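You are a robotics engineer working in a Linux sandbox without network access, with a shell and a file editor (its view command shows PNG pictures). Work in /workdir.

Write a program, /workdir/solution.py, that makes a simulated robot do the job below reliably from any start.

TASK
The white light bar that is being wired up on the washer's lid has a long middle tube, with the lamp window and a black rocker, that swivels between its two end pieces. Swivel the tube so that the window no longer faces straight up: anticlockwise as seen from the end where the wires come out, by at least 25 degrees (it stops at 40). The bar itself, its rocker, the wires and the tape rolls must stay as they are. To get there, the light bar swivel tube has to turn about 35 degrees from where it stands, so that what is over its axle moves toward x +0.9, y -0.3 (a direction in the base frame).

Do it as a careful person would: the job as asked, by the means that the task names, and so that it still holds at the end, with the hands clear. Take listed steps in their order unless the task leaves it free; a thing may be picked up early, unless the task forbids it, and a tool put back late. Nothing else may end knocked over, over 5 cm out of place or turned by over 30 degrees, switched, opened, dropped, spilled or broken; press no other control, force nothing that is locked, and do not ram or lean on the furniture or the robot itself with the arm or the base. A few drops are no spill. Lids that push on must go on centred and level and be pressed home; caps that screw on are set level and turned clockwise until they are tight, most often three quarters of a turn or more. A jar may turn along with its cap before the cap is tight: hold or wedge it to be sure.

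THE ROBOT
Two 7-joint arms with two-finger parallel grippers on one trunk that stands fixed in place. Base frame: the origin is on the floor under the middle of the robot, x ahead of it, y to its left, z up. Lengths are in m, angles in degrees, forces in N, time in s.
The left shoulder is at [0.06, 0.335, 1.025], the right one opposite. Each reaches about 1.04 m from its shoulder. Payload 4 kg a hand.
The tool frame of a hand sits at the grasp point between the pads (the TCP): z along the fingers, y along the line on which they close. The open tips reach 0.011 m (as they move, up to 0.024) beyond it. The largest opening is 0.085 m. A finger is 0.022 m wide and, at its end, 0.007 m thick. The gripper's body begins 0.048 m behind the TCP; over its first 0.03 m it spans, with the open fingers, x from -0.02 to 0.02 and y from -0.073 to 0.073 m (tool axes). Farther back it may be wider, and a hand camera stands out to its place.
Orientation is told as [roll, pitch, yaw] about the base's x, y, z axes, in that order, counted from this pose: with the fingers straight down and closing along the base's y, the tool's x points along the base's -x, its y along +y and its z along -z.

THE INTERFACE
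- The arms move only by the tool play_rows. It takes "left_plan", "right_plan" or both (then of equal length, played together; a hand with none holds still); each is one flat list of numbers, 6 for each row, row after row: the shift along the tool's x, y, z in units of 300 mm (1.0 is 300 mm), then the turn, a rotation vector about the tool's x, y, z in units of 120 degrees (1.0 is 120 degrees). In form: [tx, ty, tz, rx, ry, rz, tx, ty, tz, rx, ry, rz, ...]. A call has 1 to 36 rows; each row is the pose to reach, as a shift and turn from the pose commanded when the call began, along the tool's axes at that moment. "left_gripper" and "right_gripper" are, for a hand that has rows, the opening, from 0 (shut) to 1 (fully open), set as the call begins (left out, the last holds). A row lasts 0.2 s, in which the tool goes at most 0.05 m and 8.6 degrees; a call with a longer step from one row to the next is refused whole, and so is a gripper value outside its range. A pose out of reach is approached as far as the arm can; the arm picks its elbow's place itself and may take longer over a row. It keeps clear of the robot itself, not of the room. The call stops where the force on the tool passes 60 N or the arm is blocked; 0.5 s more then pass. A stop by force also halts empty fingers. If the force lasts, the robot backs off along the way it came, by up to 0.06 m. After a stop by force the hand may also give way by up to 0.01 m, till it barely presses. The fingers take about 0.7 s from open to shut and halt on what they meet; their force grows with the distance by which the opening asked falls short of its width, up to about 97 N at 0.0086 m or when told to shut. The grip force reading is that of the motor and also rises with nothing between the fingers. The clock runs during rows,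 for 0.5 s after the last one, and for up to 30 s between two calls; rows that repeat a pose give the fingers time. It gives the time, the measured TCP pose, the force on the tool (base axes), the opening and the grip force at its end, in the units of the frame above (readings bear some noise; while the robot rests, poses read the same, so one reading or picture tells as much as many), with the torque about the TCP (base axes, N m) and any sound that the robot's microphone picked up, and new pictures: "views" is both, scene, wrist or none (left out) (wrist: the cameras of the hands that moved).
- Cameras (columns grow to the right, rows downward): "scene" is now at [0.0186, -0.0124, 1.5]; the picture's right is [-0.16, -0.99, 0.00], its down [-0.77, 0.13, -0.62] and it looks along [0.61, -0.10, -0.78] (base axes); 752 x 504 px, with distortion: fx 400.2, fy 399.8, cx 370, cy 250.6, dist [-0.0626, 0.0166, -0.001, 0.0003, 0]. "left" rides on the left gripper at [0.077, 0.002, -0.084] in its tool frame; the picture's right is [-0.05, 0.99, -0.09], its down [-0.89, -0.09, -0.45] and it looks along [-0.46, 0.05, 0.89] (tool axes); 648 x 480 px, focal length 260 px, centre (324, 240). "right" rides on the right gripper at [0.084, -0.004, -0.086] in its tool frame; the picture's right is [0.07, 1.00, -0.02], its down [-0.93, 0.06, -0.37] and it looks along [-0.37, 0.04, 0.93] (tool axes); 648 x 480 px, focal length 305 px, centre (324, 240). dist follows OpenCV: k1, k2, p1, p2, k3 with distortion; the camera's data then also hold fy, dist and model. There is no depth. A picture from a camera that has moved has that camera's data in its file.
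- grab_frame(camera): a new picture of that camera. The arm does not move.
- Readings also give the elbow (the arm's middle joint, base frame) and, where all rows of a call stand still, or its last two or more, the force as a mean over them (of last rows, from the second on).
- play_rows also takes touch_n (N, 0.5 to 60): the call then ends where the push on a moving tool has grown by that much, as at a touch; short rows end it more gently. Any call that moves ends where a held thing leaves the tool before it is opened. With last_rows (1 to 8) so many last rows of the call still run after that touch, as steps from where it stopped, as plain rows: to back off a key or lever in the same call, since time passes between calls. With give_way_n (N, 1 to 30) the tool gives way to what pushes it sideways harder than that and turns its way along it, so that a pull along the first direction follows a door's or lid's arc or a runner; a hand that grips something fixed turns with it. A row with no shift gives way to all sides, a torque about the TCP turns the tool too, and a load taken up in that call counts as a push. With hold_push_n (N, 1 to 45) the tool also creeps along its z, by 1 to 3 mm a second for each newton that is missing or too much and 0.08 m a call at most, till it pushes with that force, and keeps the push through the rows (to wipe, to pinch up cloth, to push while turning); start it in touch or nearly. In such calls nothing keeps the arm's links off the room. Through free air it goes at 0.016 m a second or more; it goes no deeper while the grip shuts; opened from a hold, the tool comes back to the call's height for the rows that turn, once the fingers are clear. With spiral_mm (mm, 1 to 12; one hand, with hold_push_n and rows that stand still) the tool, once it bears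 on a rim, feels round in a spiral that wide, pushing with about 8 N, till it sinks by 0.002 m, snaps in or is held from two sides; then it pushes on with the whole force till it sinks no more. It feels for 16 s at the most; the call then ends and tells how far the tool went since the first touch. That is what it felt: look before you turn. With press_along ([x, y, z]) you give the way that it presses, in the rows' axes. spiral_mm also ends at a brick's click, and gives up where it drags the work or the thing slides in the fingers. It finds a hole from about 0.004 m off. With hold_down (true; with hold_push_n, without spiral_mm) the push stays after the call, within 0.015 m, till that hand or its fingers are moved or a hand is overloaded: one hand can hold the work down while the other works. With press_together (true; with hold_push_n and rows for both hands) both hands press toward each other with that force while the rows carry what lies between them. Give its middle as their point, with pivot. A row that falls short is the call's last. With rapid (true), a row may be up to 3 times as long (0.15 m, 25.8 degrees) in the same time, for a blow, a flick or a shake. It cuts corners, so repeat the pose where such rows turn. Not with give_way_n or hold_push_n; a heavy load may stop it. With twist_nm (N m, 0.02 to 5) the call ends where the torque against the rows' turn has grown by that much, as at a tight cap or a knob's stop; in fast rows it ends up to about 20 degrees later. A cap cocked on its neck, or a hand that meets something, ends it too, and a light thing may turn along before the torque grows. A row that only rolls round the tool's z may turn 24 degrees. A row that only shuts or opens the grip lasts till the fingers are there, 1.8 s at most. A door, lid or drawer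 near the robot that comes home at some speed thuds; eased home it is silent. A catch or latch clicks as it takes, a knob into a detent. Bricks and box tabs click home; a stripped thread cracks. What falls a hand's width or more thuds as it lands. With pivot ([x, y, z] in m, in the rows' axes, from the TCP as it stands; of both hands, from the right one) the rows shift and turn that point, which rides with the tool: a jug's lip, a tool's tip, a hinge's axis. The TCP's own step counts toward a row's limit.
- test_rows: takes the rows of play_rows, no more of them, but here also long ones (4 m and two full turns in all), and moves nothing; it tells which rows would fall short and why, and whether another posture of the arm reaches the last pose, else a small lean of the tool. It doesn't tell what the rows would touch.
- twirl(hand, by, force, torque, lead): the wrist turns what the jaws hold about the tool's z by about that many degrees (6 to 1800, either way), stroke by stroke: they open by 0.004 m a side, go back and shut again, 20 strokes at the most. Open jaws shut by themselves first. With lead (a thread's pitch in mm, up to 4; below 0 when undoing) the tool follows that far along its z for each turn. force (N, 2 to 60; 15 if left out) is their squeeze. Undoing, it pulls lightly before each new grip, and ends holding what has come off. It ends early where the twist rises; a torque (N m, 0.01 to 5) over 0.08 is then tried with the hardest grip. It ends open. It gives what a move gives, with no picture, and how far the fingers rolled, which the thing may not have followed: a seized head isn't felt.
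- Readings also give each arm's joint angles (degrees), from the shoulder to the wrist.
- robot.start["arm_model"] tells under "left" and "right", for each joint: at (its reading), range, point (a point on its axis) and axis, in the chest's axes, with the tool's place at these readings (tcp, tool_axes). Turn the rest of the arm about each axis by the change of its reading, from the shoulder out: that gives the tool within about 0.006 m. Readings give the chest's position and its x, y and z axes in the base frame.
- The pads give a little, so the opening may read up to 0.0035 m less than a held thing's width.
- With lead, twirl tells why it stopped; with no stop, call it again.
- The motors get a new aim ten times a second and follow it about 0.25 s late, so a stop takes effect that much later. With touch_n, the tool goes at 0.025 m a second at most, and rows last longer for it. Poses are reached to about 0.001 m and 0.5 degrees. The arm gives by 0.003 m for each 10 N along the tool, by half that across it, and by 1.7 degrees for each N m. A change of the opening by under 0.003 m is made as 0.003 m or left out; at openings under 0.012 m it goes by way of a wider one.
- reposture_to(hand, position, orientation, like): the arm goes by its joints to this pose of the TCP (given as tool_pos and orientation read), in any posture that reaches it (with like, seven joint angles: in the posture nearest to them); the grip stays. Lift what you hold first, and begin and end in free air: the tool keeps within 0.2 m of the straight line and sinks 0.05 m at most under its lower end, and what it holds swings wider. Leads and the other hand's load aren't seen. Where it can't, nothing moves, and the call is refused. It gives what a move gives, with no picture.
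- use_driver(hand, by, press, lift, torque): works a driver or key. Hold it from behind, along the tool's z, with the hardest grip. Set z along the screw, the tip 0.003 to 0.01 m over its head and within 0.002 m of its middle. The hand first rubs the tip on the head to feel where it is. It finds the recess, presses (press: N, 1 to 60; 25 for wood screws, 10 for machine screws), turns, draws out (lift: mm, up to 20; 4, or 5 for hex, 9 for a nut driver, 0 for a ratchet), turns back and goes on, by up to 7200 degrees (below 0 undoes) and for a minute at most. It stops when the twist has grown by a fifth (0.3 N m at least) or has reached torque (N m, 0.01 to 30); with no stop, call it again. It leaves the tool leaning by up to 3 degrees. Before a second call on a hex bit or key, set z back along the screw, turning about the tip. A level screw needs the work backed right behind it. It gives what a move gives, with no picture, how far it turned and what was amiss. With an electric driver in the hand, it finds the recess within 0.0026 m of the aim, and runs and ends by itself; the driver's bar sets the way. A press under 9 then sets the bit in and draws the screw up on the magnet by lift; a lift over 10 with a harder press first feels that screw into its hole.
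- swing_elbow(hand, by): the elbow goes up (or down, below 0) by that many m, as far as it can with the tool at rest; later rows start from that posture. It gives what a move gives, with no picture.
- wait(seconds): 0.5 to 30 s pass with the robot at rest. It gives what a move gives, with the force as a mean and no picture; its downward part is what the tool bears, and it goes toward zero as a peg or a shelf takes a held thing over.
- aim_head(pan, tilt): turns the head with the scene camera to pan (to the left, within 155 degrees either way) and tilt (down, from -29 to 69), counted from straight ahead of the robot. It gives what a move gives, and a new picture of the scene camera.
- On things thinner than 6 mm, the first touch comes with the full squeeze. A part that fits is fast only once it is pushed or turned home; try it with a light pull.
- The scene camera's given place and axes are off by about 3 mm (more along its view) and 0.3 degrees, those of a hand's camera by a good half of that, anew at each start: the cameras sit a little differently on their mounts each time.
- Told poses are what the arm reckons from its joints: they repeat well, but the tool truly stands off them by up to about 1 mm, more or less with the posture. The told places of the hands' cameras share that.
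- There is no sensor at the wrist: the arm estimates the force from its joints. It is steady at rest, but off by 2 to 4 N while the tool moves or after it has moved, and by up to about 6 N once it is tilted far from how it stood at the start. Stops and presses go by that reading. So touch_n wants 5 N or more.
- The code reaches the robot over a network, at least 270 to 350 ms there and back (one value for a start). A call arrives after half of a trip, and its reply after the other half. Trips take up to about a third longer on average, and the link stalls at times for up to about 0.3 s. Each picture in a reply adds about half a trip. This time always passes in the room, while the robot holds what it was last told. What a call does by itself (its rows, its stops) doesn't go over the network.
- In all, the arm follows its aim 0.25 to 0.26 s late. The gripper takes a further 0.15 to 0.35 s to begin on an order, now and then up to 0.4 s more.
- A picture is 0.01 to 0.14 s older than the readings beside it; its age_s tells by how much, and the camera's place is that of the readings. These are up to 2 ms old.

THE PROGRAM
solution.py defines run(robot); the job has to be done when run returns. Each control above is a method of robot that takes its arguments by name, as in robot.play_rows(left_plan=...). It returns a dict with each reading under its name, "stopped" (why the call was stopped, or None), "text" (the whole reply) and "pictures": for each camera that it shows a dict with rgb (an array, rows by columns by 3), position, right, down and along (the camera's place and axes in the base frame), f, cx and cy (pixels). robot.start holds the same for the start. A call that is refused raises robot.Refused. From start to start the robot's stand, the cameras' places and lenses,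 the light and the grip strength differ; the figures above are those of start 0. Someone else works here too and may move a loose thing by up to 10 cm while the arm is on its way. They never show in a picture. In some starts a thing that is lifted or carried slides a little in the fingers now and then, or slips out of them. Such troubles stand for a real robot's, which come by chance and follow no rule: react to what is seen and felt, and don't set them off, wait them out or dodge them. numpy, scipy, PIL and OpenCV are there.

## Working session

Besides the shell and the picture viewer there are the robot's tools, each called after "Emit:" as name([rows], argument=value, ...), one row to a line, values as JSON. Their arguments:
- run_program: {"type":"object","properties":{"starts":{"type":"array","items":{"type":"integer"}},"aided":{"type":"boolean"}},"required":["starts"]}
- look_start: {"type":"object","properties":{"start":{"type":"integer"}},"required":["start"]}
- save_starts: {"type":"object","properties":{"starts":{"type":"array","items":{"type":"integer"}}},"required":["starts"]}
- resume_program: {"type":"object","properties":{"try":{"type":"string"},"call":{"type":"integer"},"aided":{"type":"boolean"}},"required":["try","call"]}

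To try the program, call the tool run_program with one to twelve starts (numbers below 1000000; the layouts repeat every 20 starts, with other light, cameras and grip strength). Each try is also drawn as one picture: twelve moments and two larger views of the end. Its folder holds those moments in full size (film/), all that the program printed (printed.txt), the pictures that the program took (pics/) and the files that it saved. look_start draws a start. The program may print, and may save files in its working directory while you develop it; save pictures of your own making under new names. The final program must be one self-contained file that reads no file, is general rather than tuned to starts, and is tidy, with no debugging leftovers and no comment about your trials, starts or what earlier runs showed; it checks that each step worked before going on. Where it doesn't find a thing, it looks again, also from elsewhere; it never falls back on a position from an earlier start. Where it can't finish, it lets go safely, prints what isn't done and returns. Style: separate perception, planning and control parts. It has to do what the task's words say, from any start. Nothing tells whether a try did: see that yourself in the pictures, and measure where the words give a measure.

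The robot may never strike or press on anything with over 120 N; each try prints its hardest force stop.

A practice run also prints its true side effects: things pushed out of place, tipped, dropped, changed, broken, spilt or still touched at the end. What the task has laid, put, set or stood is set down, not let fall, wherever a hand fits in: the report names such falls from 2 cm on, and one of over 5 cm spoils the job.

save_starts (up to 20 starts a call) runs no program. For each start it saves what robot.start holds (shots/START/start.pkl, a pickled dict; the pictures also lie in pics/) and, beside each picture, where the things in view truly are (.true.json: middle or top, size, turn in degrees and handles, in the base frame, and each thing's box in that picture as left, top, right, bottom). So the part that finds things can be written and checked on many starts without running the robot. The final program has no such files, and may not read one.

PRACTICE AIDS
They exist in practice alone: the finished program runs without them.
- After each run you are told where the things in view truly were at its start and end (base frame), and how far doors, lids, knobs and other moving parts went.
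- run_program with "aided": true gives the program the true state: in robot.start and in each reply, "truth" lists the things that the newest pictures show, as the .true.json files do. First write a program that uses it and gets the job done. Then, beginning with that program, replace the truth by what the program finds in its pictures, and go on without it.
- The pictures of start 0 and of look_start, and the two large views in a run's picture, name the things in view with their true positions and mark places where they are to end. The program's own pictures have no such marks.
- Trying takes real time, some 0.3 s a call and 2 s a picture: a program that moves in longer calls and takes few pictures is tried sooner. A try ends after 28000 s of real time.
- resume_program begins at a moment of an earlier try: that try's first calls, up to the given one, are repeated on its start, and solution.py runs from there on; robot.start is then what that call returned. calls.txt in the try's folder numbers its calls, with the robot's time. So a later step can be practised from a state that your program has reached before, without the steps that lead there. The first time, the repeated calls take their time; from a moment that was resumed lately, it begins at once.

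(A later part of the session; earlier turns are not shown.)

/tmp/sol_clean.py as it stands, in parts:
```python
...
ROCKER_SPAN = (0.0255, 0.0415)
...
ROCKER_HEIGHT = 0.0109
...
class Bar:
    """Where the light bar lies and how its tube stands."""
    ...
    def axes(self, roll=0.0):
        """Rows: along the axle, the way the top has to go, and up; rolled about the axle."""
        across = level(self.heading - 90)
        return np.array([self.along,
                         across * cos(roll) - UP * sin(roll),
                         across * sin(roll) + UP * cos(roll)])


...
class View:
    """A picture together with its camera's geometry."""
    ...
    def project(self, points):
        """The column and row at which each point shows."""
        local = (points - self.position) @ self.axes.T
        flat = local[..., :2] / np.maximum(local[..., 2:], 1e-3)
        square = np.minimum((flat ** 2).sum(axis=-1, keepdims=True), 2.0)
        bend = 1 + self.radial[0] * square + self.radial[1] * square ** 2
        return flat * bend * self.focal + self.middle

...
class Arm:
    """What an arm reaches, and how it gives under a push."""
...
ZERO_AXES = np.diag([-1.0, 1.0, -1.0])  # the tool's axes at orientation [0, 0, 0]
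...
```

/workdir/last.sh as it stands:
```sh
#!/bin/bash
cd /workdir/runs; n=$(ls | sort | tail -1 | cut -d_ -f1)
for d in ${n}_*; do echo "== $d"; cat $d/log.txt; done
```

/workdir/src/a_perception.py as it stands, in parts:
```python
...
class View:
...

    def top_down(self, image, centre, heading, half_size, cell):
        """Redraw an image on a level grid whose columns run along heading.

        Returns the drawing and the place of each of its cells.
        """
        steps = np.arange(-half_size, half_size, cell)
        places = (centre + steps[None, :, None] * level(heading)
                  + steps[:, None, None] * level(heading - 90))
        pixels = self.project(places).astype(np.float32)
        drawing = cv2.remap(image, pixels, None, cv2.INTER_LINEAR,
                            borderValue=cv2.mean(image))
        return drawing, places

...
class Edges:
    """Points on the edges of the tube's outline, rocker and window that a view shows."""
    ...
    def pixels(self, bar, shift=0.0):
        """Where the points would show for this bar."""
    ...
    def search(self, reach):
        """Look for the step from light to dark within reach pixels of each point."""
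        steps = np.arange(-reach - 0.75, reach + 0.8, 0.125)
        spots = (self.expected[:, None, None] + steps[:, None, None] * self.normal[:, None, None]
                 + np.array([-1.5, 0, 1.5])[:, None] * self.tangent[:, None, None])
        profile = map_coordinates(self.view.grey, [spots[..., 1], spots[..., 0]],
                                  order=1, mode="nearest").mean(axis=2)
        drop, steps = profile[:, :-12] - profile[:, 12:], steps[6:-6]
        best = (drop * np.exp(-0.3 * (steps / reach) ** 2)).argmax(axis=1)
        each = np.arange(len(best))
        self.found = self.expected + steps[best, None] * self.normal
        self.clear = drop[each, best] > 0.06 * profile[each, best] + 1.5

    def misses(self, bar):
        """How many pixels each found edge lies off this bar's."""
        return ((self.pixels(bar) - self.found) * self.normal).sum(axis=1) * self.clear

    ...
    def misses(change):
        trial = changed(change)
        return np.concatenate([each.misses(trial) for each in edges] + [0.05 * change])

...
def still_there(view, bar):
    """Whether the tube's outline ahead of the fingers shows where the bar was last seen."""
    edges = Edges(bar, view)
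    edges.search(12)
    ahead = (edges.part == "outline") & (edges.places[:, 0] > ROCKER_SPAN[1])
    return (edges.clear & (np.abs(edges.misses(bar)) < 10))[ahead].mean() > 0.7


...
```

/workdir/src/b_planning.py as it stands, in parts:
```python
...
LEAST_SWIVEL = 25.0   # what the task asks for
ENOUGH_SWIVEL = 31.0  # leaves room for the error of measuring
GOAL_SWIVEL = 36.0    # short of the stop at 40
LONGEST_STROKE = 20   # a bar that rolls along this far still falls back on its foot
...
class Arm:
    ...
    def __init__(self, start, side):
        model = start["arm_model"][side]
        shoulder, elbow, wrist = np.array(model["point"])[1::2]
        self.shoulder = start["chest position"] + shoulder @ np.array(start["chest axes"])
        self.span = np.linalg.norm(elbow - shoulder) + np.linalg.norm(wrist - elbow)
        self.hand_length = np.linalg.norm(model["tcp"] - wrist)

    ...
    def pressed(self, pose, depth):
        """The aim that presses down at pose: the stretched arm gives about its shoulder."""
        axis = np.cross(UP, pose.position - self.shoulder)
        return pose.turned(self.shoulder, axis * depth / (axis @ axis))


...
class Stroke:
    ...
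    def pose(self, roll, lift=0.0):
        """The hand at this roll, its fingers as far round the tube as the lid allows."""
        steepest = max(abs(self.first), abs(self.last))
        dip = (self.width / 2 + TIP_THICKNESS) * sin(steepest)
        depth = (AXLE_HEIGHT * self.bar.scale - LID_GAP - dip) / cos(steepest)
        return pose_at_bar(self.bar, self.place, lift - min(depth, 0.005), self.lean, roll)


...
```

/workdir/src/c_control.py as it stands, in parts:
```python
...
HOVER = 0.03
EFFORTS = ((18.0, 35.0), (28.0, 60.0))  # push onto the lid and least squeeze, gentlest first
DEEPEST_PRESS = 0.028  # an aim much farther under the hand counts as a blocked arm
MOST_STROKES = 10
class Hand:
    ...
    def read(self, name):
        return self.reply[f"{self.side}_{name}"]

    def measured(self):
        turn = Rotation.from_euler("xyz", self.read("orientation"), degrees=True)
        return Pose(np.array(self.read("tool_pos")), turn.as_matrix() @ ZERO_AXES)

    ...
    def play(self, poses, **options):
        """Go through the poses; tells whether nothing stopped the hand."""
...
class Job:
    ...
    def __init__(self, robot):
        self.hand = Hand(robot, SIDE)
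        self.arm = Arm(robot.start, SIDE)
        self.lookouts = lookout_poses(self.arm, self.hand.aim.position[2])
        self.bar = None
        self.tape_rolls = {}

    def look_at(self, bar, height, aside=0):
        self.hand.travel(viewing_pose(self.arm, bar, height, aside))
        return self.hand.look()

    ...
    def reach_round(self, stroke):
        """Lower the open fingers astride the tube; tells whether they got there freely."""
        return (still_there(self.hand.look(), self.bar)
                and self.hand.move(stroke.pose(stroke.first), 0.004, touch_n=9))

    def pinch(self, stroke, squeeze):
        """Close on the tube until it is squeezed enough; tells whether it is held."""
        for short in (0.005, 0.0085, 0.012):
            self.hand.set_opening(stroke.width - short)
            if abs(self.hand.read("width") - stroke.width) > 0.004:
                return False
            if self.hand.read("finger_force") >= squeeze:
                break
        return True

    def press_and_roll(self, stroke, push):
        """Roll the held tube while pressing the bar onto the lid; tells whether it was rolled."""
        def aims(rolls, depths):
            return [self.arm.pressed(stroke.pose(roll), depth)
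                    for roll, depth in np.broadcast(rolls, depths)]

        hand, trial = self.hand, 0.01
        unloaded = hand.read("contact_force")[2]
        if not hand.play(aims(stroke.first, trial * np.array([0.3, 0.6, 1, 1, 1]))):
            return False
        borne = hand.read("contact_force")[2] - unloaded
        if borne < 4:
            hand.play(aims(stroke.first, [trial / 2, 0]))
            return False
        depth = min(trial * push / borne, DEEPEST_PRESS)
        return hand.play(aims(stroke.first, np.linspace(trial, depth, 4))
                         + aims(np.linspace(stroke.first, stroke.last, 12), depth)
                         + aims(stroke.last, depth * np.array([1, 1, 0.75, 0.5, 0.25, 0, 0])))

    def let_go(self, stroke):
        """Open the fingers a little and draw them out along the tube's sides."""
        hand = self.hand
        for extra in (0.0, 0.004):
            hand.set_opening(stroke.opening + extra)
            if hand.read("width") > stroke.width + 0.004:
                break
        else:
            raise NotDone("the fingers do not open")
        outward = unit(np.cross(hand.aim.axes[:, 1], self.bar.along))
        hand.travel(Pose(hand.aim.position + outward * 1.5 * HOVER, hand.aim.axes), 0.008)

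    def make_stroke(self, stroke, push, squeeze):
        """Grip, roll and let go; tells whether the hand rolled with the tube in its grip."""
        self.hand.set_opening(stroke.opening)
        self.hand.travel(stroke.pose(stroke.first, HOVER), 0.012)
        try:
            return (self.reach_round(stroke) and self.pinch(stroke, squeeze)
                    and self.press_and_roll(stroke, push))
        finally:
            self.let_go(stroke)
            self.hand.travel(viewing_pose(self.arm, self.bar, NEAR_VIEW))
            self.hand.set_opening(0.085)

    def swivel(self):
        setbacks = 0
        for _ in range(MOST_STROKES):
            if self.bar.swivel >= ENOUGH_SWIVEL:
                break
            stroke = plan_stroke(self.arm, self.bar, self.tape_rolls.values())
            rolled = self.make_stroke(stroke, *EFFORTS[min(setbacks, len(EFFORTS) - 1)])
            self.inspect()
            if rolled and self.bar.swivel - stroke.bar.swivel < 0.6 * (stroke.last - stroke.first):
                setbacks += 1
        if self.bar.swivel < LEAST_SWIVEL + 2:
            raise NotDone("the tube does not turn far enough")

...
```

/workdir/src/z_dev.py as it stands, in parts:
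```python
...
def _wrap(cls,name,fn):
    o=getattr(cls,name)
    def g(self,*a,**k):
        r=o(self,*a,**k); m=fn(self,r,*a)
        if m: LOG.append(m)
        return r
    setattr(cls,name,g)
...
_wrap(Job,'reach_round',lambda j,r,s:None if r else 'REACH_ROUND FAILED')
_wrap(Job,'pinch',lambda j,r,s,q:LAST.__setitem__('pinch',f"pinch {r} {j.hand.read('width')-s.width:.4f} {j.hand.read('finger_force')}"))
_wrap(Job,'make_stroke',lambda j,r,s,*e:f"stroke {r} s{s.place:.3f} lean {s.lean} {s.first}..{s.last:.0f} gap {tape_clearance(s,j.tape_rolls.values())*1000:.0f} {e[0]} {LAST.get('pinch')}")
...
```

```bash
cd /workdir && ./last.sh
```

```text
== 014_start103
locate [ 1.7 -0.7  1.6] sw -0.8/0.0 moved [0, 0, 0] pics 5 rolls {'black': 1, 'red': 4}
PROBE [(0, 2, 5), (3, 4, 5), (5, 5, 3), (7, 7, 0)]
stroke False s-0.000 lean 40.0 -22..-7 gap 5 18.0 pinch True 0.0003 38.0 -> [1.1 0.6 1.6] sw 5.5/5.6 moved [1, 0, 0] [1, 4]
      pinched: tilt 0 now -5.6 roll -21.9 d [0. 0. 0.] low-axle -8.7 F [-2.2  1.8  2.2] w 0.0269 g 38.5
      trial: tilt 0 now -5.4 roll -22.1 d [ 0.1  0.2 -0. ] low-axle -8.9 F [-2.6  2.6 10. ] w 0.0269 g 37.8
      pressed 0.023: tilt 0 now -4.5 roll -22.4 d [ 0.   0.2 -0.3] low-axle -9.2 F [-1.7  3.8 19. ] w 0.0269 g 37.3
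      half: tilt 0 now -4.6 roll -14.5 d [-0.2  0.8 -2. ] low-axle -8.3 F [-0.3  6.9 17.4] w 0.0265 g 37.1
      rolled: tilt 0 now -9.3 roll -7.0 d [-0.5  0.8 -2.8] low-axle -6.5 F [-0.8  4.5 16.2] w 0.0265 g 36.7
      eased: tilt 1 now -9.6 roll -7.2 d [-0.7  0.7 -0.2] low-axle -5.9 F [-1.7  2.3  0.1] w 0.0265 g 36.9
stroke True s-0.000 lean 40.0 -22..-7 gap 5 18.0 pinch True 0.0003 38.5 -> [ 0.8 -0.4  1.6] sw 9.8/9.6 moved [1, 0, 0] [1, 4]
      pinched: tilt 0 now -9.6 roll -20.2 d [0. 0. 0.] low-axle -8.6 F [-2.5  2.8  0.5] w 0.0269 g 37.6
      trial: tilt 0 now -9.5 roll -20.3 d [ 0. -0. -0.] low-axle -8.6 F [-0.8  3.9  7.8] w 0.0269 g 37.6
      pressed 0.028: tilt 0 now -9.9 roll -20.2 d [ 0.2 -0.1 -0.3] low-axle -8.8 F [-2.7  5.1 22. ] w 0.0269 g 37.5
      half: tilt 0 now -16.2 roll -13.9 d [ 0.1  0.2 -0.6] low-axle -7.2 F [-1.6  4.  23.3] w 0.0269 g 37.7
      rolled: tilt 0 now -21.0 roll -7.1 d [-0.3  0.2 -0.9] low-axle -5.2 F [-1.5  4.6 23.2] w 0.0269 g 37.7
      eased: tilt 0 now -21.1 roll -6.8 d [ 0.3 -0.1 -0.7] low-axle -4.9 F [-2.2  0.7 -0.4] w 0.0269 g 37.8
stroke True s-0.000 lean 40.0 -20..-7 gap 6 28.0 pinch True 0.0003 37.6 -> [ 0.8 -0.4  1.6] sw 21.5/21.1 moved [1, 0, 0] [0, 5]
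      pinched: tilt 0 now -21.2 roll -22.0 d [0. 0. 0.] low-axle -8.4 F [-1.6  2.4  2. ] w 0.0265 g 37.8
      trial: tilt 0 now -21.1 roll -22.2 d [ 0.1  0.1 -0. ] low-axle -8.5 F [-0.8  3.2 10.1] w 0.0265 g 37.4
      pressed 0.028: tilt 0 now -21.2 roll -22.4 d [ 0.1  0.2 -0.3] low-axle -8.8 F [-1.8  5.5 24.7] w 0.0265 g 37.2
      half: tilt 0 now -27.6 roll -15.1 d [-0.2  0.4 -0.8] low-axle -7.0 F [ 0.2  5.1 22.7] w 0.0265 g 38.7
      rolled: tilt 0 now -35.1 roll -7.5 d [-0.5  0.6 -1.5] low-axle -5.2 F [-0.7  6.7 20.8] w 0.0265 g 37.9
      eased: tilt 0 now -36.1 roll -7.2 d [-0.6 -0.2 -1.1] low-axle -5.6 F [-1.5  1.5  1.2] w 0.0265 g 38.2
stroke True s-0.000 lean 40.0 -22..-7 gap 5 28.0 pinch True -0.0001 37.8 -> [ 0.8 -0.4  1.6] sw 36.2/36.1 moved [1, 0, 0] [1, 5]
min q4 16.8 |q6| 12.3 elbow 104
== 014_start105
locate [-1.9 -1.1  1.7] sw -0.9/0.0 moved [0, 0, 0] pics 5 rolls {'black': 3, 'red': 5}
PROBE [(0, 0, 0)]
stroke False s-0.000 lean 37.5 -18..0 gap 6 18.0 pinch True -0.0002 26.5 -> [-0.8  0.6  1.7] sw 7.0/6.6 moved [2, 0, 0] [3, 5]
      pinched: tilt 0 now -6.5 roll -10.0 d [0. 0. 0.] low-axle -6.2 F [ 1.  -0.1  2.3] w 0.026 g 26.3
      trial: tilt 0 now -6.3 roll -10.1 d [-0.1 -0.  -0. ] low-axle -6.3 F [ 0.7  0.6 10.1] w 0.026 g 26.5
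      pressed 0.023: tilt 0 now -5.9 roll -10.2 d [-0.2 -0.  -0.5] low-axle -6.8 F [ 5.   2.9 19.1] w 0.026 g 25.8
      half: tilt 0 now -12.2 roll -2.6 d [-0.8 -0.1 -2.2] low-axle -6.0 F [ 8.2  3.2 17.4] w 0.026 g 26.6
      rolled: tilt 0 now -19.7 roll 4.8 d [-1.   0.1 -2.7] low-axle -7.2 F [ 5.   2.6 19.1] w 0.026 g 25.9
      eased: tilt 0 now -19.6 roll 4.6 d [ 0.1  0.  -1. ] low-axle -7.5 F [ 1.4  0.3 -2.7] w 0.026 g 25.7
stroke True s-0.000 lean 42.5 -10..5 gap 7 18.0 pinch True -0.0002 26.3 -> [-2.2  0.2  1.7] sw 19.1/19.6 moved [1, 0, 0] [3, 6]
      pinched: tilt 0 now -19.6 roll -11.9 d [0. 0. 0.] low-axle -7.3 F [ 2.4 -0.4 -0.8] w 0.0263 g 26.1
      trial: tilt 0 now -19.4 roll -12.1 d [-0.1 -0.  -0. ] low-axle -7.4 F [2.7 0.5 8.5] w 0.0263 g 25.9
      pressed 0.019: tilt 0 now -19.5 roll -12.2 d [-0.1 -0.  -0.1] low-axle -7.5 F [ 5.3  2.2 15.6] w 0.0263 g 26.2
      half: tilt 0 now -28.9 roll -3.3 d [ 0.  -0.1 -0.2] low-axle -4.7 F [ 6.4  3.5 14.5] w 0.0263 g 25.4
      rolled: tilt 2 now -40.0 roll 4.9 d [-1.5 -0.5 -2.7] low-axle -8.7 F [ 4.2  2.3 15.1] w 0.0263 g 26.3
      eased: tilt 2 now -40.0 roll 5.0 d [-0.1 -0.4  0.3] low-axle -7.8 F [ 1.1  0.9 -0.7] w 0.0263 g 25.6
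stroke True s-0.000 lean 42.5 -12..5 gap 6 18.0 pinch True 0.0001 26.1 -> [-1.7  1.1  1.7] sw 39.7/40.0 moved [2, 0, 0] [3, 6]
min q4 18.8 |q6| 17.5 elbow 101
```

```bash
cd /workdir && cat src/a_perception.py src/b_planning.py src/c_control.py > /tmp/sol_clean.py && cat > /tmp/arm.py <<'EOF'
import sys,pickle; sys.path.insert(0,'/tmp')
from sol_clean import *
R=[]
for s in range(40):
    st=pickle.load(open(f'/workdir/shots/{s}/start.pkl','rb'))
    a=Arm(st,'right'); R.append([*a.shoulder,a.span,a.hand_length])
R=np.array(R); np.set_printoptions(precision=4,suppress=True)
print(R.mean(0),R.std(0),R.min(0),R.max(0),sep='\n')
print(st['arm_model']['right'])
EOF
python3 /tmp/arm.py
```

```text
[ 0.059  -0.3347  1.0248  0.7352  0.3095]
[0.0021 0.0015 0.0001 0.0001 0.    ]
[ 0.0556 -0.3355  1.0246  0.7351  0.3095]
[ 0.0639 -0.3264  1.025   0.7353  0.3095]
{'at': [-19.0, 25.63, -48.23, 83.54, 19.18, 79.36, 149.94], 'range': [[-175.0, 175.0], [-126.0, 126.0], [-175.0, 175.0], [2.0, 145.0], [-175.0, 175.0], [-117.0, 117.0], [-175.0, 175.0]], 'point': [[0.06, -0.33, -0.1284], [0.0583, -0.3351, 0.0], [0.1422, -0.3707, 0.1897], [0.2256, -0.395, 0.3814], [0.4004, -0.2873, 0.3449], [0.4905, -0.2352, 0.3253], [0.4904, -0.2351, 0.1579]], 'axis': [[0.0, 0.0, 1.0], [0.3256, 0.9455, 0.0], [-0.409, 0.1408, -0.9016], [-0.419, 0.8487, 0.3227], [-0.8515, -0.4906, 0.1849], [-0.4993, 0.8664, -0.0003], [0.0001, 0.0004, 1.0]], 'slides': [False, False, False, False, False, False, False], 'tcp': [0.4904, -0.2351, 0.0158], 'tool_axes': [[-1.0, 0.0019, 0.0001], [0.0019, 1.0, -0.0004], [-0.0001, -0.0004, -1.0]]}
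```

```bash
cd /workdir && cat > /tmp/arm2.py <<'EOF'
import sys,pickle,glob; sys.path.insert(0,'/tmp')
from sol_clean import *
R=[]
for f in sorted(glob.glob('/workdir/runs/010_*/rec.pkl')):
    for r in pickle.load(open(f,'rb')):
        A=Rotation.from_euler('xyz',r['right_orientation'],degrees=True).as_matrix()@ZERO_AXES
        w=np.array(r['right_tool_pos'])-0.3095*A[:,2]
        sh=r['chest position']+np.array([0.06,-0.33,0])@np.array(r['chest axes'])
        R.append((r['right_joint angles'][3],(0.7352-np.linalg.norm(w-sh))*1000,int(f.split('start')[1][:3])))
R=np.array(sorted(R)); np.set_printoptions(precision=1,suppress=True)
print(R[:40:2].T)
EOF
python3 /tmp/arm2.py
```

```text
Traceback (most recent call last):
  File "/tmp/arm2.py", line 6, in <module>
    A=Rotation.from_euler('xyz',r['right_orientation'],degrees=True).as_matrix()@ZERO_AXES
                                ~^^^^^^^^^^^^^^^^^^^^^
KeyError: 'right_orientation'
```

```bash
cd /workdir && cat > /tmp/arm2.py <<'EOF'
import sys,pickle; sys.path.insert(0,'/tmp')
from sol_clean import *
def fk(m,q):
    P=np.array(m['point']+[m['tcp']],float); A=np.array(m['axis'],float)
    for j in range(7):
        R=Rotation.from_rotvec(A[j]*np.radians(q[j]-m['at'][j])).as_matrix()
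        P[j+1:]=(P[j+1:]-P[j])@R.T+P[j]; A[j+1:]=A[j+1:]@R.T
    return P
m=pickle.load(open('/workdir/shots/3/start.pkl','rb'))['arm_model']['right']
sh=np.array([*m['point'][0][:2],m['point'][1][2]])
for q4 in (2,6,10,14,18,22,30):
    print(q4,[round((0.7352-np.linalg.norm(fk(m,[10,80,q3,q4,q5,20,0])[5]-sh))*1000,1) for q3,q5 in ((0,0),(40,0),(-40,60),(80,-90))])
print(np.array([pickle.load(open(f'/workdir/shots/{s}/start.pkl','rb'))['arm_model']['right']['point'][0] for s in range(40)]).std(0))
EOF
python3 /tmp/arm2.py
```

```text
2 [np.float64(0.1), np.float64(-0.0), np.float64(0.2), np.float64(-0.2)]
6 [np.float64(1.0), np.float64(0.6), np.float64(1.3), np.float64(0.3)]
10 [np.float64(2.8), np.float64(2.2), np.float64(3.3), np.float64(1.7)]
14 [np.float64(5.4), np.float64(4.6), np.float64(6.2), np.float64(4.0)]
18 [np.float64(8.9), np.float64(7.8), np.float64(9.9), np.float64(7.2)]
22 [np.float64(13.3), np.float64(12.0), np.float64(14.5), np.float64(11.2)]
30 [np.float64(24.6), np.float64(22.8), np.float64(26.2), np.float64(21.8)]
[4.16333634e-17 0.00000000e+00 5.55111512e-17]
```

```bash
cd /workdir && ls runs/010_start103/pics | head -40; cat mont.py; python3 - <<'EOF'
import pickle
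R=pickle.load(open('runs/010_start103/rec.pkl','rb'))
print(len(R)); print(R[5].keys()); print([t for t in R[5]['truth'] if 'light bar' in t['name']])
EOF
```

```text
000_left.json
000_left.png
000_right.json
000_right.png
000_scene.json
000_scene.png
003_right.json
003_right.png
006_right.json
006_right.png
008_right.json
008_right.png
011_right.json
011_right.png
013_right.json
013_right.png
017_right.json
017_right.png
024_right.json
024_right.png
025_right.json
025_right.png
026_right.json
026_right.png
027_right.json
027_right.png
029_right.json
029_right.png
030_right.json
030_right.png
039_right.json
039_right.png
043_right.json
043_right.png
058_right.json
058_right.png
062_right.json
062_right.png
078_right.json
078_right.png
import sys
from PIL import Image
out,cols=sys.argv[1],int(sys.argv[2]); ims=[Image.open(f) for f in sys.argv[3:]]
w=max(i.width for i in ims);h=max(i.height for i in ims)
M=Image.new('RGB',(w*cols,h*((len(ims)+cols-1)//cols)))
for k,i in enumerate(ims): M.paste(i,(w*(k%cols),h*(k//cols)))
M.save(out)
15
dict_keys(['stopped', 'text', 'taken', 'truth', 'pictures'])
[{'name': 'light bar swivel tube', 'centre': [0.859, 0.045, 0.722], 'handles': [[0.853, 0.028, 0.722]], 'moves': 'turns', 'axis': [-0.35, -0.94, 0.0], 'pivot': [0.859, 0.045, 0.722], 'now': -0.0, 'shut_open': [-40.0, 40.0]}, {'name': 'light bar rocker switch', 'centre': [0.87, 0.073, 0.733], 'moves': 'turns', 'axis': [-0.35, -0.94, 0.0], 'pivot': [0.87, 0.073, 0.733], 'now': -12.0, 'shut_open': [-12.0, 12.0]}, {'name': 'light bar', 'centre': [0.859, 0.045, 0.721], 'size': [0.196, 0.027, 0.024], 'yaw': -111.0, 'tilt': 0, 'foot_top_z': [0.709, 0.733]}]
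```

```bash
cd /workdir && python3 mont.py /tmp/hover.png 2 runs/010_start103/pics/013_right.png runs/010_start103/pics/017_right.png runs/010_start103/pics/062_right.png $(ls runs/010_start103/pics/*_right.png | tail -2 | head -1)
```

```text
(no output)
```

View /tmp/hover.png

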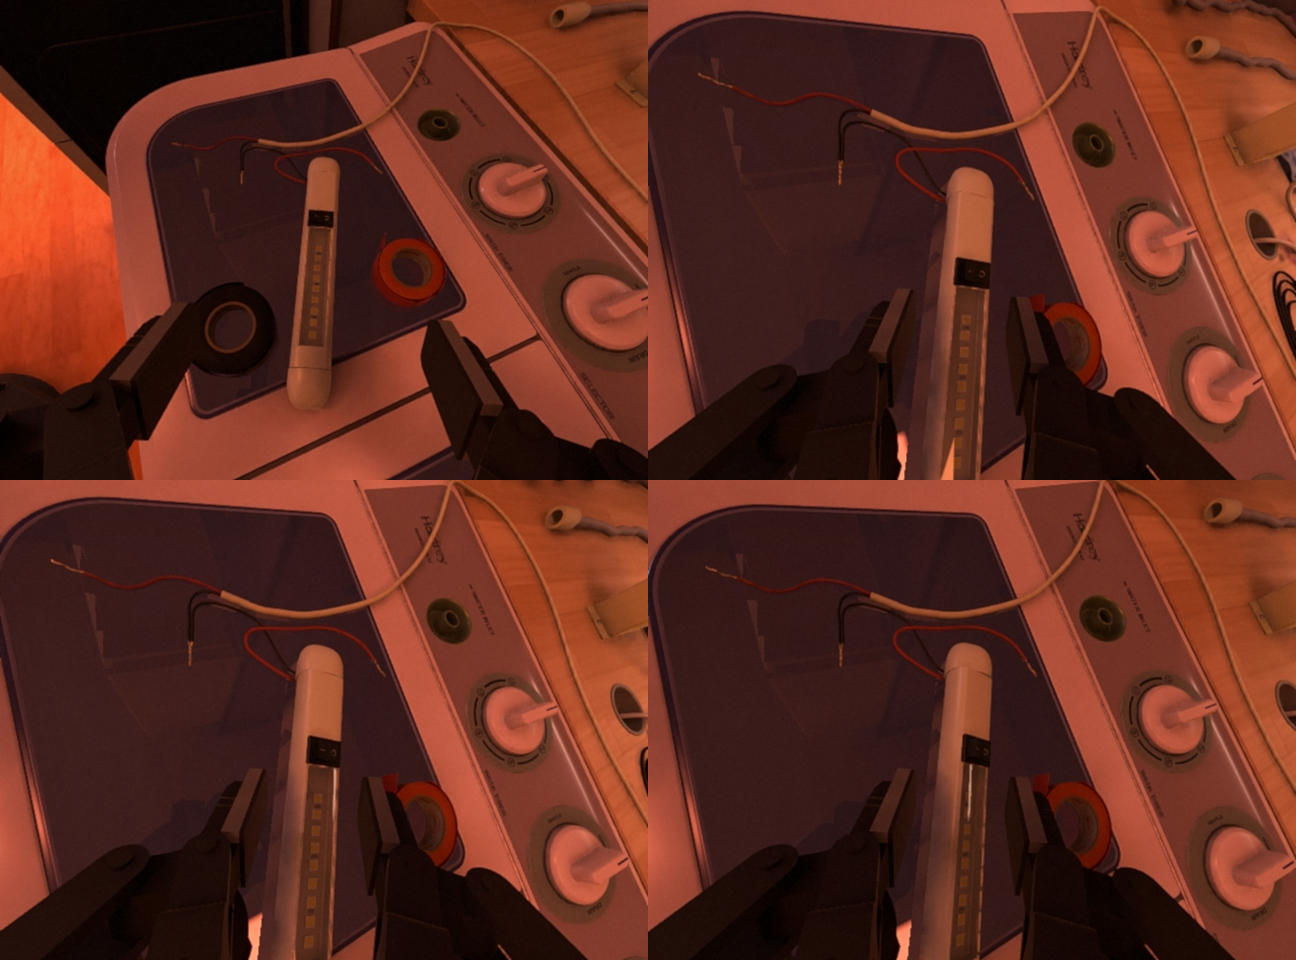

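```bash
cd /workdir && cat > /tmp/hov.py <<'EOF'
import sys,pickle,glob; sys.path.insert(0,'/tmp')
from sol_clean import *
def tr(r,n): return next((t for t in r['truth'] if t['name']==n),None)
def shade(view,bar,x):
    places=np.array([(x,y,ROCKER_HEIGHT) for y in np.linspace(-0.009,0.003,7)])
    px=view.project(bar.centre+places*bar.scale@bar.axes(bar.swivel))
    return np.median(map_coordinates(view.grey,px.T[::-1],order=1,mode='nearest'))
R=[]
for f in sorted(glob.glob('/workdir/runs/0[01]*/rec.pkl')):
    for r in pickle.load(open(f,'rb')):
        T,B=tr(r,'light bar swivel tube'),tr(r,'light bar')
        if not T or not B: continue
        v=View(r['pictures']['right'])
        h=np.degrees(np.arctan2(-T['axis'][1],-T['axis'][0]))
        bar=Bar(np.array(T['pivot']),h,B['size'][0]/0.223,-T['now'])
        d=np.linalg.norm(v.position-bar.centre)
        if d>0.2: continue
        row=[]
        for sh in (-0.08,-0.04,-0.025,-0.015,-0.005,0,0.005,0.015,0.025,0.04,0.08):
            b=replace(bar,centre=bar.centre+bar.along*sh)
            row.append(shade(v,b,np.mean(ROCKER_SPAN))/shade(v,b,ROCKER_SPAN[1]+0.012))
        for sh in (-0.003,0.003):
            b=replace(bar,centre=bar.centre+bar.axes()[1]*sh)
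            row.append(shade(v,b,np.mean(ROCKER_SPAN))/shade(v,b,ROCKER_SPAN[1]+0.012))
        R.append(row)
R=np.array(R); np.set_printoptions(precision=2,suppress=True,linewidth=150)
print(len(R)); print(np.percentile(R,[0,5,50,95,100],axis=0))
EOF
python3 /tmp/hov.py
```

```text
63
[[ 0.85  0.72  0.79  2.5   0.04  0.09  0.08  0.97  0.98  0.92  0.93  0.09  0.09]
 [ 0.91  0.74  0.89  2.93  0.05  0.09  0.09  0.98  0.99  0.92  0.97  0.1   0.1 ]
 [ 1.06  0.88  4.24  3.95  0.08  0.11  0.12  0.99  1.01  0.99  1.03  0.12  0.13]
 [ 1.3   1.03  8.69  4.82  0.22  0.15  0.21  1.02  1.02  1.07  1.59  0.19  0.18]
 [ 1.34  1.08 11.48  5.09  0.51  0.19  0.39  1.03  1.04  1.09  2.64  0.25  0.2 ]]
```

```bash
cd /workdir && python3 - <<'EOF'
import re
def sub(path,old,new):
    s=open(path).read(); assert s.count(old)==1,(path,old); open(path,'w').write(s.replace(old,new))
A,B,C='src/a_perception.py','src/b_planning.py','src/c_control.py'
sub(A,'''    def top_down(self, image,''','''    def grey_at(self, pixels):
        return map_coordinates(self.grey, [pixels[..., 1], pixels[..., 0]], order=1, mode="nearest")

    def top_down(self, image,''')
sub(A,'''        profile = map_coordinates(self.view.grey, [spots[..., 1], spots[..., 0]],
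                                  order=1, mode="nearest").mean(axis=2)
''','''        profile = self.view.grey_at(spots).mean(axis=2)
''')
sub(A,'''    """Whether the tube's outline ahead of the fingers shows where the bar was last seen."""
    edges = Edges(bar, view)
    edges.search(12)
    ahead = (edges.part == "outline") & (edges.places[:, 0] > ROCKER_SPAN[1])
    return (edges.clear & (np.abs(edges.misses(bar)) < 10))[ahead].mean() > 0.7
''','''    """Whether the rocker and the tube ahead of the fingers show where they were last seen."""
    def shade(place):
        line = np.linspace((place, -0.009, ROCKER_HEIGHT), (place, 0.003, ROCKER_HEIGHT), 7)
        points = bar.centre + line * bar.scale @ bar.axes(bar.swivel)
        return np.median(view.grey_at(view.project(points)))

    edges = Edges(bar, view)
    edges.search(12)
    ahead = (edges.part == "outline") & (edges.places[:, 0] > ROCKER_SPAN[1])
    return ((edges.clear & (np.abs(edges.misses(bar)) < 10))[ahead].mean() > 0.7
            and shade(np.mean(ROCKER_SPAN)) < 0.65 * shade(ROCKER_SPAN[1] + 0.012))
''')
sub(B,'''        shoulder, elbow, wrist = np.array(model["point"])[1::2]
        self.shoulder = start["chest position"] + shoulder @ np.array(start["chest axes"])
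''','''        mount, shoulder, elbow, wrist = np.array(model["point"])[[0, 1, 3, 5]]
        over_mount = np.append(mount[:2], shoulder[2])
        self.shoulder = start["chest position"] + over_mount @ np.array(start["chest axes"])
''')
sub(B,'GOAL_SWIVEL = 36.0 ','GOAL_SWIVEL = 35.0 ')
sub(B,'ENOUGH_SWIVEL = 31.0','ENOUGH_SWIVEL = 30.0')
sub(C,'''EFFORTS = ((18.0, 35.0), (28.0, 60.0))  # push onto the lid and least squeeze, gentlest first
''','''SQUEEZE = 45.0
PUSH_SHARE = 0.38  # of the squeeze; under a much harder push the fingers give way
''')
sub(C,'''        self.tape_rolls = {}

''','''        self.tape_rolls = {}
        self.push_share = PUSH_SHARE
        self.fingers_gave = False

''')
sub(C,'''    def pinch(self, stroke, squeeze):
        """Close on the tube until it is squeezed enough; tells whether it is held."""
        for short in (0.005, 0.0085, 0.012):''','''    def pinch(self, stroke):
        """Close on the tube until it is squeezed enough; tells whether it is held."""
        for short in (0.005, 0.009):''')
sub(C,'>= squeeze:','>= SQUEEZE:')
s=open(C).read()
i,j=s.index('    def press_and_roll'),s.index('    def let_go')
s=s[:i]+'''    def press_and_roll(self, stroke):
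        """Roll the held tube while pressing the bar onto the lid; tells whether it was rolled."""
        def aims(rolls, depths):
            return [self.arm.pressed(stroke.pose(roll), depth)
                    for roll, depth in np.broadcast(rolls, depths)]

        hand, trial = self.hand, 0.01
        push = self.push_share * min(hand.read("finger_force"), SQUEEZE)
        unloaded = hand.read("contact_force")[2]
        if not hand.play(aims(stroke.first, trial * np.array([0.3, 0.6, 1, 1, 1]))):
            return False
        borne = hand.read("contact_force")[2] - unloaded
        if borne < 3:
            hand.play(aims(stroke.first, [trial / 2, 0]))
            return False
        depth = min(trial * push / borne, DEEPEST_PRESS)
        if not hand.play(aims(stroke.first, np.linspace(trial, depth, 4))
                         + aims(np.linspace(stroke.first, stroke.last, 12), depth)):
            return False
        sunk = stroke.pose(stroke.last).position[2] - hand.measured().position[2]
        self.fingers_gave = sunk > 0.0015
        return hand.play(aims(stroke.last, depth * np.array([0.75, 0.5, 0.25, 0, 0])))

'''+s[j:]
open(C,'w').write(s)
sub(C,'def make_stroke(self, stroke, push, squeeze):','def make_stroke(self, stroke):')
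sub(C,'''            return (self.reach_round(stroke) and self.pinch(stroke, squeeze)
                    and self.press_and_roll(stroke, push))
''','''            return self.reach_round(stroke) and self.pinch(stroke) and self.press_and_roll(stroke)
''')
sub(C,'''        setbacks = 0
''','''        """Make strokes until the tube is round, adapting the push where it lags the hand."""
''')
sub(C,'self.make_stroke(stroke, *EFFORTS[min(setbacks, len(EFFORTS) - 1)])','self.make_stroke(stroke)')
sub(C,'''                setbacks += 1
''','''                self.push_share *= 0.8 if self.fingers_gave else 1.35
''')
EOF
sed -i "s/lambda j,r,s,q:LAST/lambda j,r,s:LAST/; s/{e\[0\]} /share {j.push_share:.2f} {LAST.pop('roll','')} /" src/z_dev.py
cat >> src/z_dev.py <<'EOF'
def _played(h,r,poses):
    if len(poses)==16 and h.read('width')<0.034: LAST['roll']=f"F {h.read('contact_force')[2]:.0f} dep {(poses[-1].position[2]-h.measured().position[2])*1000:.0f}"; LAST['z']=h.measured().position[2]
_wrap(Hand,'play',_played)
_wrap(Job,'press_and_roll',lambda j,r,s:LAST.__setitem__('roll',LAST.get('roll','')+f" sunk {(s.pose(s.last).position[2]-LAST.get('z',0))*1000:.1f}"))
EOF
cat src/a_perception.py src/b_planning.py src/c_control.py src/z_dev.py > solution.py; python3 -c "import solution"
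```

```text
(no output)
```

Emit:
run_program(starts=[103,105,7,114], aided=true)

```text
start 103: the program ran to its end; ended at 122 s after 56 calls; force stops 0; side effects: none; picture: runs/015_start103/film.png
truly, at the start (base frame, m): light bar swivel tube middle [0.859, 0.045, 0.722], turned to -0.0 degrees (shut -40.0, open 40.0); multimeter dial middle [0.37, -0.194, 0.744], turned to 0.0 degrees (shut 0.0, open 120.0); multimeter middle [0.369, -0.18, 0.723], turned -86.0 degrees; black meter probe middle [0.495, -0.133, 0.715], turned -86.0 degrees; red meter probe middle [0.497, -0.166, 0.715], turned -86.0 degrees; black wire offcut middle [0.473, -0.23, 0.71]; red wire offcut middle [0.526, -0.238, 0.71]; red test lead middle [0.564, -0.247, 0.711]; black test lead middle [0.569, -0.25, 0.711]; white cable offcut middle [0.594, -0.222, 0.711]
truly, at the end (base frame, m): light bar swivel tube middle [0.858, 0.046, 0.722], turned to -34.1 degrees (shut -40.0, open 40.0); second black tape strip middle [0.789, -0.008, 0.717], its own corners [[0.762, 0.004, 0.709], [0.818, 0.002, 0.709], [0.818, 0.002, 0.726], [0.762, 0.004, 0.726]], 9% lying open; black insulating tape roll middle [0.79, 0.015, 0.717], turned -11.0 degrees; spin tub lid middle [0.872, -0.178, 0.703], turned to -0.0 degrees (shut 0.0, open 104.0); first black tape strip middle [0.775, 0.033, 0.717], its own corners [[0.804, 0.043, 0.709], [0.761, 0.006, 0.709], [0.761, 0.006, 0.726], [0.804, 0.043, 0.726]], 8% lying open; light bar middle [0.858, 0.046, 0.721], turned -111.0 degrees; first red tape strip middle [0.906, 0.022, 0.717], its own corners [[0.916, 0.051, 0.709], [0.917, -0.005, 0.709], [0.917, -0.005, 0.725], [0.916, 0.051, 0.725]], 10% lying open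; red insulating tape roll middle [0.924, 0.02, 0.717], turned -66.0 degrees; light bar rocker switch middle [0.875, 0.071, 0.731], turned to -12.0 degrees (shut -12.0, open 12.0); second red tape strip middle [0.94, 0.012, 0.717], its own corners [[0.919, -0.006, 0.709], [0.939, 0.041, 0.709], [0.939, 0.041, 0.725], [0.919, -0.006, 0.725]], 9% lying open; wash tub lid middle [0.854, 0.118, 0.703], turned to -0.0 degrees (shut 0.0, open 104.0); wash selector dial middle [1.053, -0.051, 0.725], turned to 0.0 degrees (shut -90.0, open 90.0); white cable offcut middle [0.594, -0.222, 0.711]; spin timer dial middle [1.061, -0.166, 0.725], turned to 0.0 degrees (shut 0.0, open 270.0); red lamp lead middle [0.884, 0.147, 0.711]; black lamp lead middle [0.851, 0.158, 0.71]
truly, parts that move: light bar swivel tube turns from -40 (shut) to 40 (open) degrees: -0 at the start, -34.1 to 0.3 on the way, -34.1 at the end; multimeter dial turns from 0 (shut) to 120 (open) degrees: 0 at the start, 0 to 0 on the way, 0 at the end; light bar rocker switch turns from -12 (shut) to 12 (open) degrees: -12 at the start, -12 to -12 on the way, -12 at the end; wash tub lid turns from 0 (shut) to 104 (open) degrees: -0 at the start, -0 to -0 on the way, -0 at the end; spin tub lid turns from 0 (shut) to 104 (open) degrees: -0 at the start, -0 to -0 on the way, -0 at the end; wash timer dial turns from 0 (shut) to 300 (open) degrees: 0 at the start, 0 to 0 on the way, 0 at the end; wash selector dial turns from -90 (shut) to 90 (open) degrees: 0 at the start, 0 to 0 on the way, 0 at the end; spin timer dial turns from 0 (shut) to 270 (open) degrees: 0 at the start, 0 to 0 on the way, 0 at the end
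Done: the window is turned by 34.8 degrees.

start 105: the program ran to its end; ended at 88 s after 41 calls; force stops 0; side effects: none; picture: runs/015_start105/film.png
truly, at the start (base frame, m): light bar swivel tube middle [0.875, -0.087, 0.723], turned to -0.0 degrees (shut -40.0, open 40.0); multimeter dial middle [0.359, -0.232, 0.744], turned to 0.0 degrees (shut 0.0, open 120.0); red meter probe middle [0.492, -0.228, 0.717], turned -96.0 degrees; black meter probe middle [0.495, -0.195, 0.717], turned -96.0 degrees; black wire offcut middle [0.452, -0.285, 0.711]; red wire offcut middle [0.502, -0.302, 0.711]; red test lead middle [0.537, -0.318, 0.712]; black test lead middle [0.542, -0.321, 0.712]; multimeter middle [0.36, -0.218, 0.724], turned -96.0 degrees; white cable offcut middle [0.571, -0.299, 0.712]
truly, at the end (base frame, m): light bar swivel tube middle [0.873, -0.086, 0.723], turned to -40.0 degrees (shut -40.0, open 40.0); second black tape strip middle [0.798, -0.126, 0.719], its own corners [[0.774, -0.109, 0.711], [0.827, -0.121, 0.711], [0.827, -0.121, 0.727], [0.774, -0.109, 0.727]], 9% lying open; black insulating tape roll middle [0.803, -0.104, 0.719], turned -21.0 degrees; spin tub lid middle [0.848, -0.306, 0.704], turned to -0.0 degrees (shut 0.0, open 104.0); first black tape strip middle [0.791, -0.085, 0.719], its own corners [[0.82, -0.081, 0.711], [0.774, -0.108, 0.711], [0.774, -0.108, 0.727], [0.82, -0.081, 0.727]], 9% lying open; light bar middle [0.873, -0.086, 0.722], turned -121.0 degrees; first red tape strip middle [0.917, -0.119, 0.719], its own corners [[0.936, -0.099, 0.711], [0.922, -0.146, 0.711], [0.922, -0.146, 0.726], [0.936, -0.099, 0.726]], 10% lying open; red insulating tape roll middle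 [0.933, -0.124, 0.718], turned -76.0 degrees; light bar rocker switch middle [0.895, -0.065, 0.731], turned to -12.0 degrees (shut -12.0, open 12.0); second red tape strip middle [0.947, -0.133, 0.719], its own corners [[0.923, -0.146, 0.711], [0.951, -0.106, 0.711], [0.951, -0.106, 0.726], [0.923, -0.146, 0.726]], 9% lying open; wash tub lid middle [0.883, -0.016, 0.704], turned to -0.0 degrees (shut 0.0, open 104.0); white cable offcut middle [0.571, -0.299, 0.712]; wash selector dial middle [1.045, -0.215, 0.725], turned to 0.0 degrees (shut -90.0, open 90.0); spin timer dial middle [1.033, -0.328, 0.725], turned to 0.0 degrees (shut 0.0, open 270.0); red lamp lead middle [0.916, 0.007, 0.712]; black lamp lead middle [0.887, 0.024, 0.711]
truly, parts that move: light bar swivel tube turns from -40 (shut) to 40 (open) degrees: -0 at the start, -40 to -0 on the way, -40 at the end; multimeter dial turns from 0 (shut) to 120 (open) degrees: 0 at the start, 0 to 0 on the way, 0 at the end; light bar rocker switch turns from -12 (shut) to 12 (open) degrees: -12 at the start, -12 to -12 on the way, -12 at the end; wash tub lid turns from 0 (shut) to 104 (open) degrees: -0 at the start, -0 to -0 on the way, -0 at the end; spin tub lid turns from 0 (shut) to 104 (open) degrees: -0 at the start, -0 to -0 on the way, -0 at the end; wash selector dial turns from -90 (shut) to 90 (open) degrees: 0 at the start, 0 to 0 on the way, 0 at the end; wash timer dial turns from 0 (shut) to 300 (open) degrees: 0 at the start, 0 to 0 on the way, 0 at the end; spin timer dial turns from 0 (shut) to 270 (open) degrees: 0 at the start, 0 to 0 on the way, 0 at the end
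Done: the window is turned by 39.6 degrees.

start 7: the program ran to its end; ended at 119 s after 56 calls; force stops 0; side effects: none; picture: runs/015_start7/film.png
truly, at the start (base frame, m): light bar swivel tube middle [0.879, 0.034, 0.774], turned to -0.0 degrees (shut -40.0, open 40.0); multimeter dial middle [0.346, -0.197, 0.797], turned to 0.0 degrees (shut 0.0, open 120.0); multimeter middle [0.345, -0.182, 0.775], turned -88.0 degrees; red meter probe middle [0.489, -0.173, 0.766], turned -88.0 degrees; black meter probe middle [0.488, -0.138, 0.766], turned -88.0 degrees; black wire offcut middle [0.454, -0.24, 0.761]; red wire offcut middle [0.51, -0.252, 0.761]; red test lead middle [0.55, -0.263, 0.762]; black test lead middle [0.555, -0.266, 0.762]; white cable offcut middle [0.583, -0.238, 0.762]
truly, at the end (base frame, m): light bar swivel tube middle [0.878, 0.034, 0.774], turned to -33.6 degrees (shut -40.0, open 40.0); second black tape strip middle [0.802, -0.02, 0.769], its own corners [[0.773, -0.005, 0.76], [0.833, -0.01, 0.76], [0.833, -0.01, 0.778], [0.773, -0.005, 0.778]], 9% lying open; black insulating tape roll middle [0.804, 0.005, 0.769], turned -13.0 degrees; first black tape strip middle [0.788, 0.025, 0.769], its own corners [[0.819, 0.034, 0.76], [0.772, -0.003, 0.76], [0.772, -0.003, 0.778], [0.819, 0.034, 0.778]], 8% lying open; spin tub lid middle [0.882, -0.205, 0.753], turned to -0.0 degrees (shut 0.0, open 104.0); light bar middle [0.878, 0.034, 0.773], turned -113.0 degrees; first red tape strip middle [0.928, 0.007, 0.768], its own corners [[0.94, 0.038, 0.76], [0.938, -0.023, 0.76], [0.938, -0.023, 0.777], [0.94, 0.038, 0.777]], 10% lying open; red insulating tape roll middle [0.947, 0.003, 0.768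], turned -68.0 degrees; light bar rocker switch middle [0.897, 0.06, 0.784], turned to -12.0 degrees (shut -12.0, open 12.0); second red tape strip middle [0.964, -0.005, 0.768], its own corners [[0.94, -0.024, 0.76], [0.964, 0.025, 0.76], [0.964, 0.025, 0.777], [0.94, -0.024, 0.777]], 9% lying open; wash tub lid middle [0.877, 0.111, 0.753], turned to -0.0 degrees (shut 0.0, open 104.0); wash selector dial middle [1.081, -0.079, 0.777], turned to 0.0 degrees (shut -90.0, open 90.0); white cable offcut middle [0.583, -0.238, 0.762]; red lamp lead middle [0.911, 0.141, 0.762]; black lamp lead middle [0.876, 0.154, 0.761]; spin timer dial middle [1.084, -0.202, 0.777], turned to 0.0 degrees (shut 0.0, open 270.0)
truly, parts that move: light bar swivel tube turns from -40 (shut) to 40 (open) degrees: -0 at the start, -33.6 to -0 on the way, -33.6 at the end; multimeter dial turns from 0 (shut) to 120 (open) degrees: 0 at the start, 0 to 0 on the way, 0 at the end; spin tub lid turns from 0 (shut) to 104 (open) degrees: -0 at the start, -0 to -0 on the way, -0 at the end; light bar rocker switch turns from -12 (shut) to 12 (open) degrees: -12 at the start, -12 to -12 on the way, -12 at the end; wash tub lid turns from 0 (shut) to 104 (open) degrees: -0 at the start, -0 to -0 on the way, -0 at the end; wash selector dial turns from -90 (shut) to 90 (open) degrees: 0 at the start, 0 to 0 on the way, 0 at the end; spin timer dial turns from 0 (shut) to 270 (open) degrees: 0 at the start, 0 to 0 on the way, 0 at the end
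Done: the window is turned by 34.4 degrees.

start 114: the program ran to its end; ended at 91 s after 41 calls; force stops 0; side effects: none; picture: runs/015_start114/film.png
truly, at the start (base frame, m): light bar swivel tube middle [0.895, -0.048, 0.835], turned to -0.0 degrees (shut -40.0, open 40.0); multimeter dial middle [0.301, -0.234, 0.86], turned to 0.0 degrees (shut 0.0, open 120.0); multimeter middle [0.303, -0.218, 0.836], turned -94.0 degrees; black meter probe middle [0.451, -0.186, 0.828], turned -94.0 degrees; red meter probe middle [0.448, -0.223, 0.828], turned -94.0 degrees; black wire offcut middle [0.412, -0.292, 0.821]; red wire offcut middle [0.47, -0.31, 0.821]; red test lead middle [0.511, -0.327, 0.823]; black test lead middle [0.517, -0.331, 0.823]; white cable offcut middle [0.549, -0.303, 0.823]
truly, at the end (base frame, m): light bar swivel tube middle [0.894, -0.046, 0.835], turned to -35.5 degrees (shut -40.0, open 40.0); second black tape strip middle [0.806, -0.096, 0.83], its own corners [[0.777, -0.077, 0.82], [0.84, -0.089, 0.82], [0.84, -0.089, 0.839], [0.777, -0.077, 0.839]], 9% lying open; black insulating tape roll middle [0.811, -0.07, 0.83], turned -19.0 degrees; first black tape strip middle [0.797, -0.047, 0.83], its own corners [[0.831, -0.041, 0.82], [0.777, -0.075, 0.82], [0.777, -0.075, 0.839], [0.831, -0.041, 0.839]], 8% lying open; spin tub lid middle [0.871, -0.302, 0.813], turned to -0.0 degrees (shut 0.0, open 104.0); light bar middle [0.894, -0.046, 0.834], turned -119.0 degrees; first red tape strip middle [0.943, -0.082, 0.829], its own corners [[0.96, -0.05, 0.82], [0.951, -0.115, 0.82], [0.95, -0.115, 0.838], [0.96, -0.05, 0.838]], 10% lying open; red insulating tape roll middle [0.963, -0.088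, 0.829], turned -74.0 degrees; light bar rocker switch middle [0.917, -0.02, 0.845], turned to -12.0 degrees (shut -12.0, open 12.0); second red tape strip middle [0.98, -0.099, 0.829], its own corners [[0.953, -0.115, 0.82], [0.984, -0.066, 0.82], [0.984, -0.066, 0.838], [0.953, -0.115, 0.838]], 9% lying open; wash tub lid middle [0.901, 0.035, 0.813], turned to -0.0 degrees (shut 0.0, open 104.0); wash selector dial middle [1.096, -0.19, 0.838], turned to 0.0 degrees (shut -90.0, open 90.0); red lamp lead middle [0.941, 0.064, 0.822]; black lamp lead middle [0.905, 0.082, 0.822]; spin timer dial middle [1.086, -0.321, 0.838], turned to 0.0 degrees (shut 0.0, open 270.0); white cable offcut middle [0.549, -0.303, 0.823]
truly, parts that move: light bar swivel tube turns from -40 (shut) to 40 (open) degrees: -0 at the start, -36 to -0 on the way, -35.5 at the end; multimeter dial turns from 0 (shut) to 120 (open) degrees: 0 at the start, 0 to 0 on the way, 0 at the end; light bar rocker switch turns from -12 (shut) to 12 (open) degrees: -12 at the start, -12 to -12 on the way, -12 at the end; wash tub lid turns from 0 (shut) to 104 (open) degrees: -0 at the start, -0 to -0 on the way, -0 at the end; spin tub lid turns from 0 (shut) to 104 (open) degrees: -0 at the start, -0 to -0 on the way, -0 at the end; wash selector dial turns from -90 (shut) to 90 (open) degrees: 0 at the start, 0 to 0 on the way, 0 at the end; spin timer dial turns from 0 (shut) to 270 (open) degrees: 0 at the start, 0 to 0 on the way, 0 at the end
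Done: the window is turned by 35.5 degrees.
```

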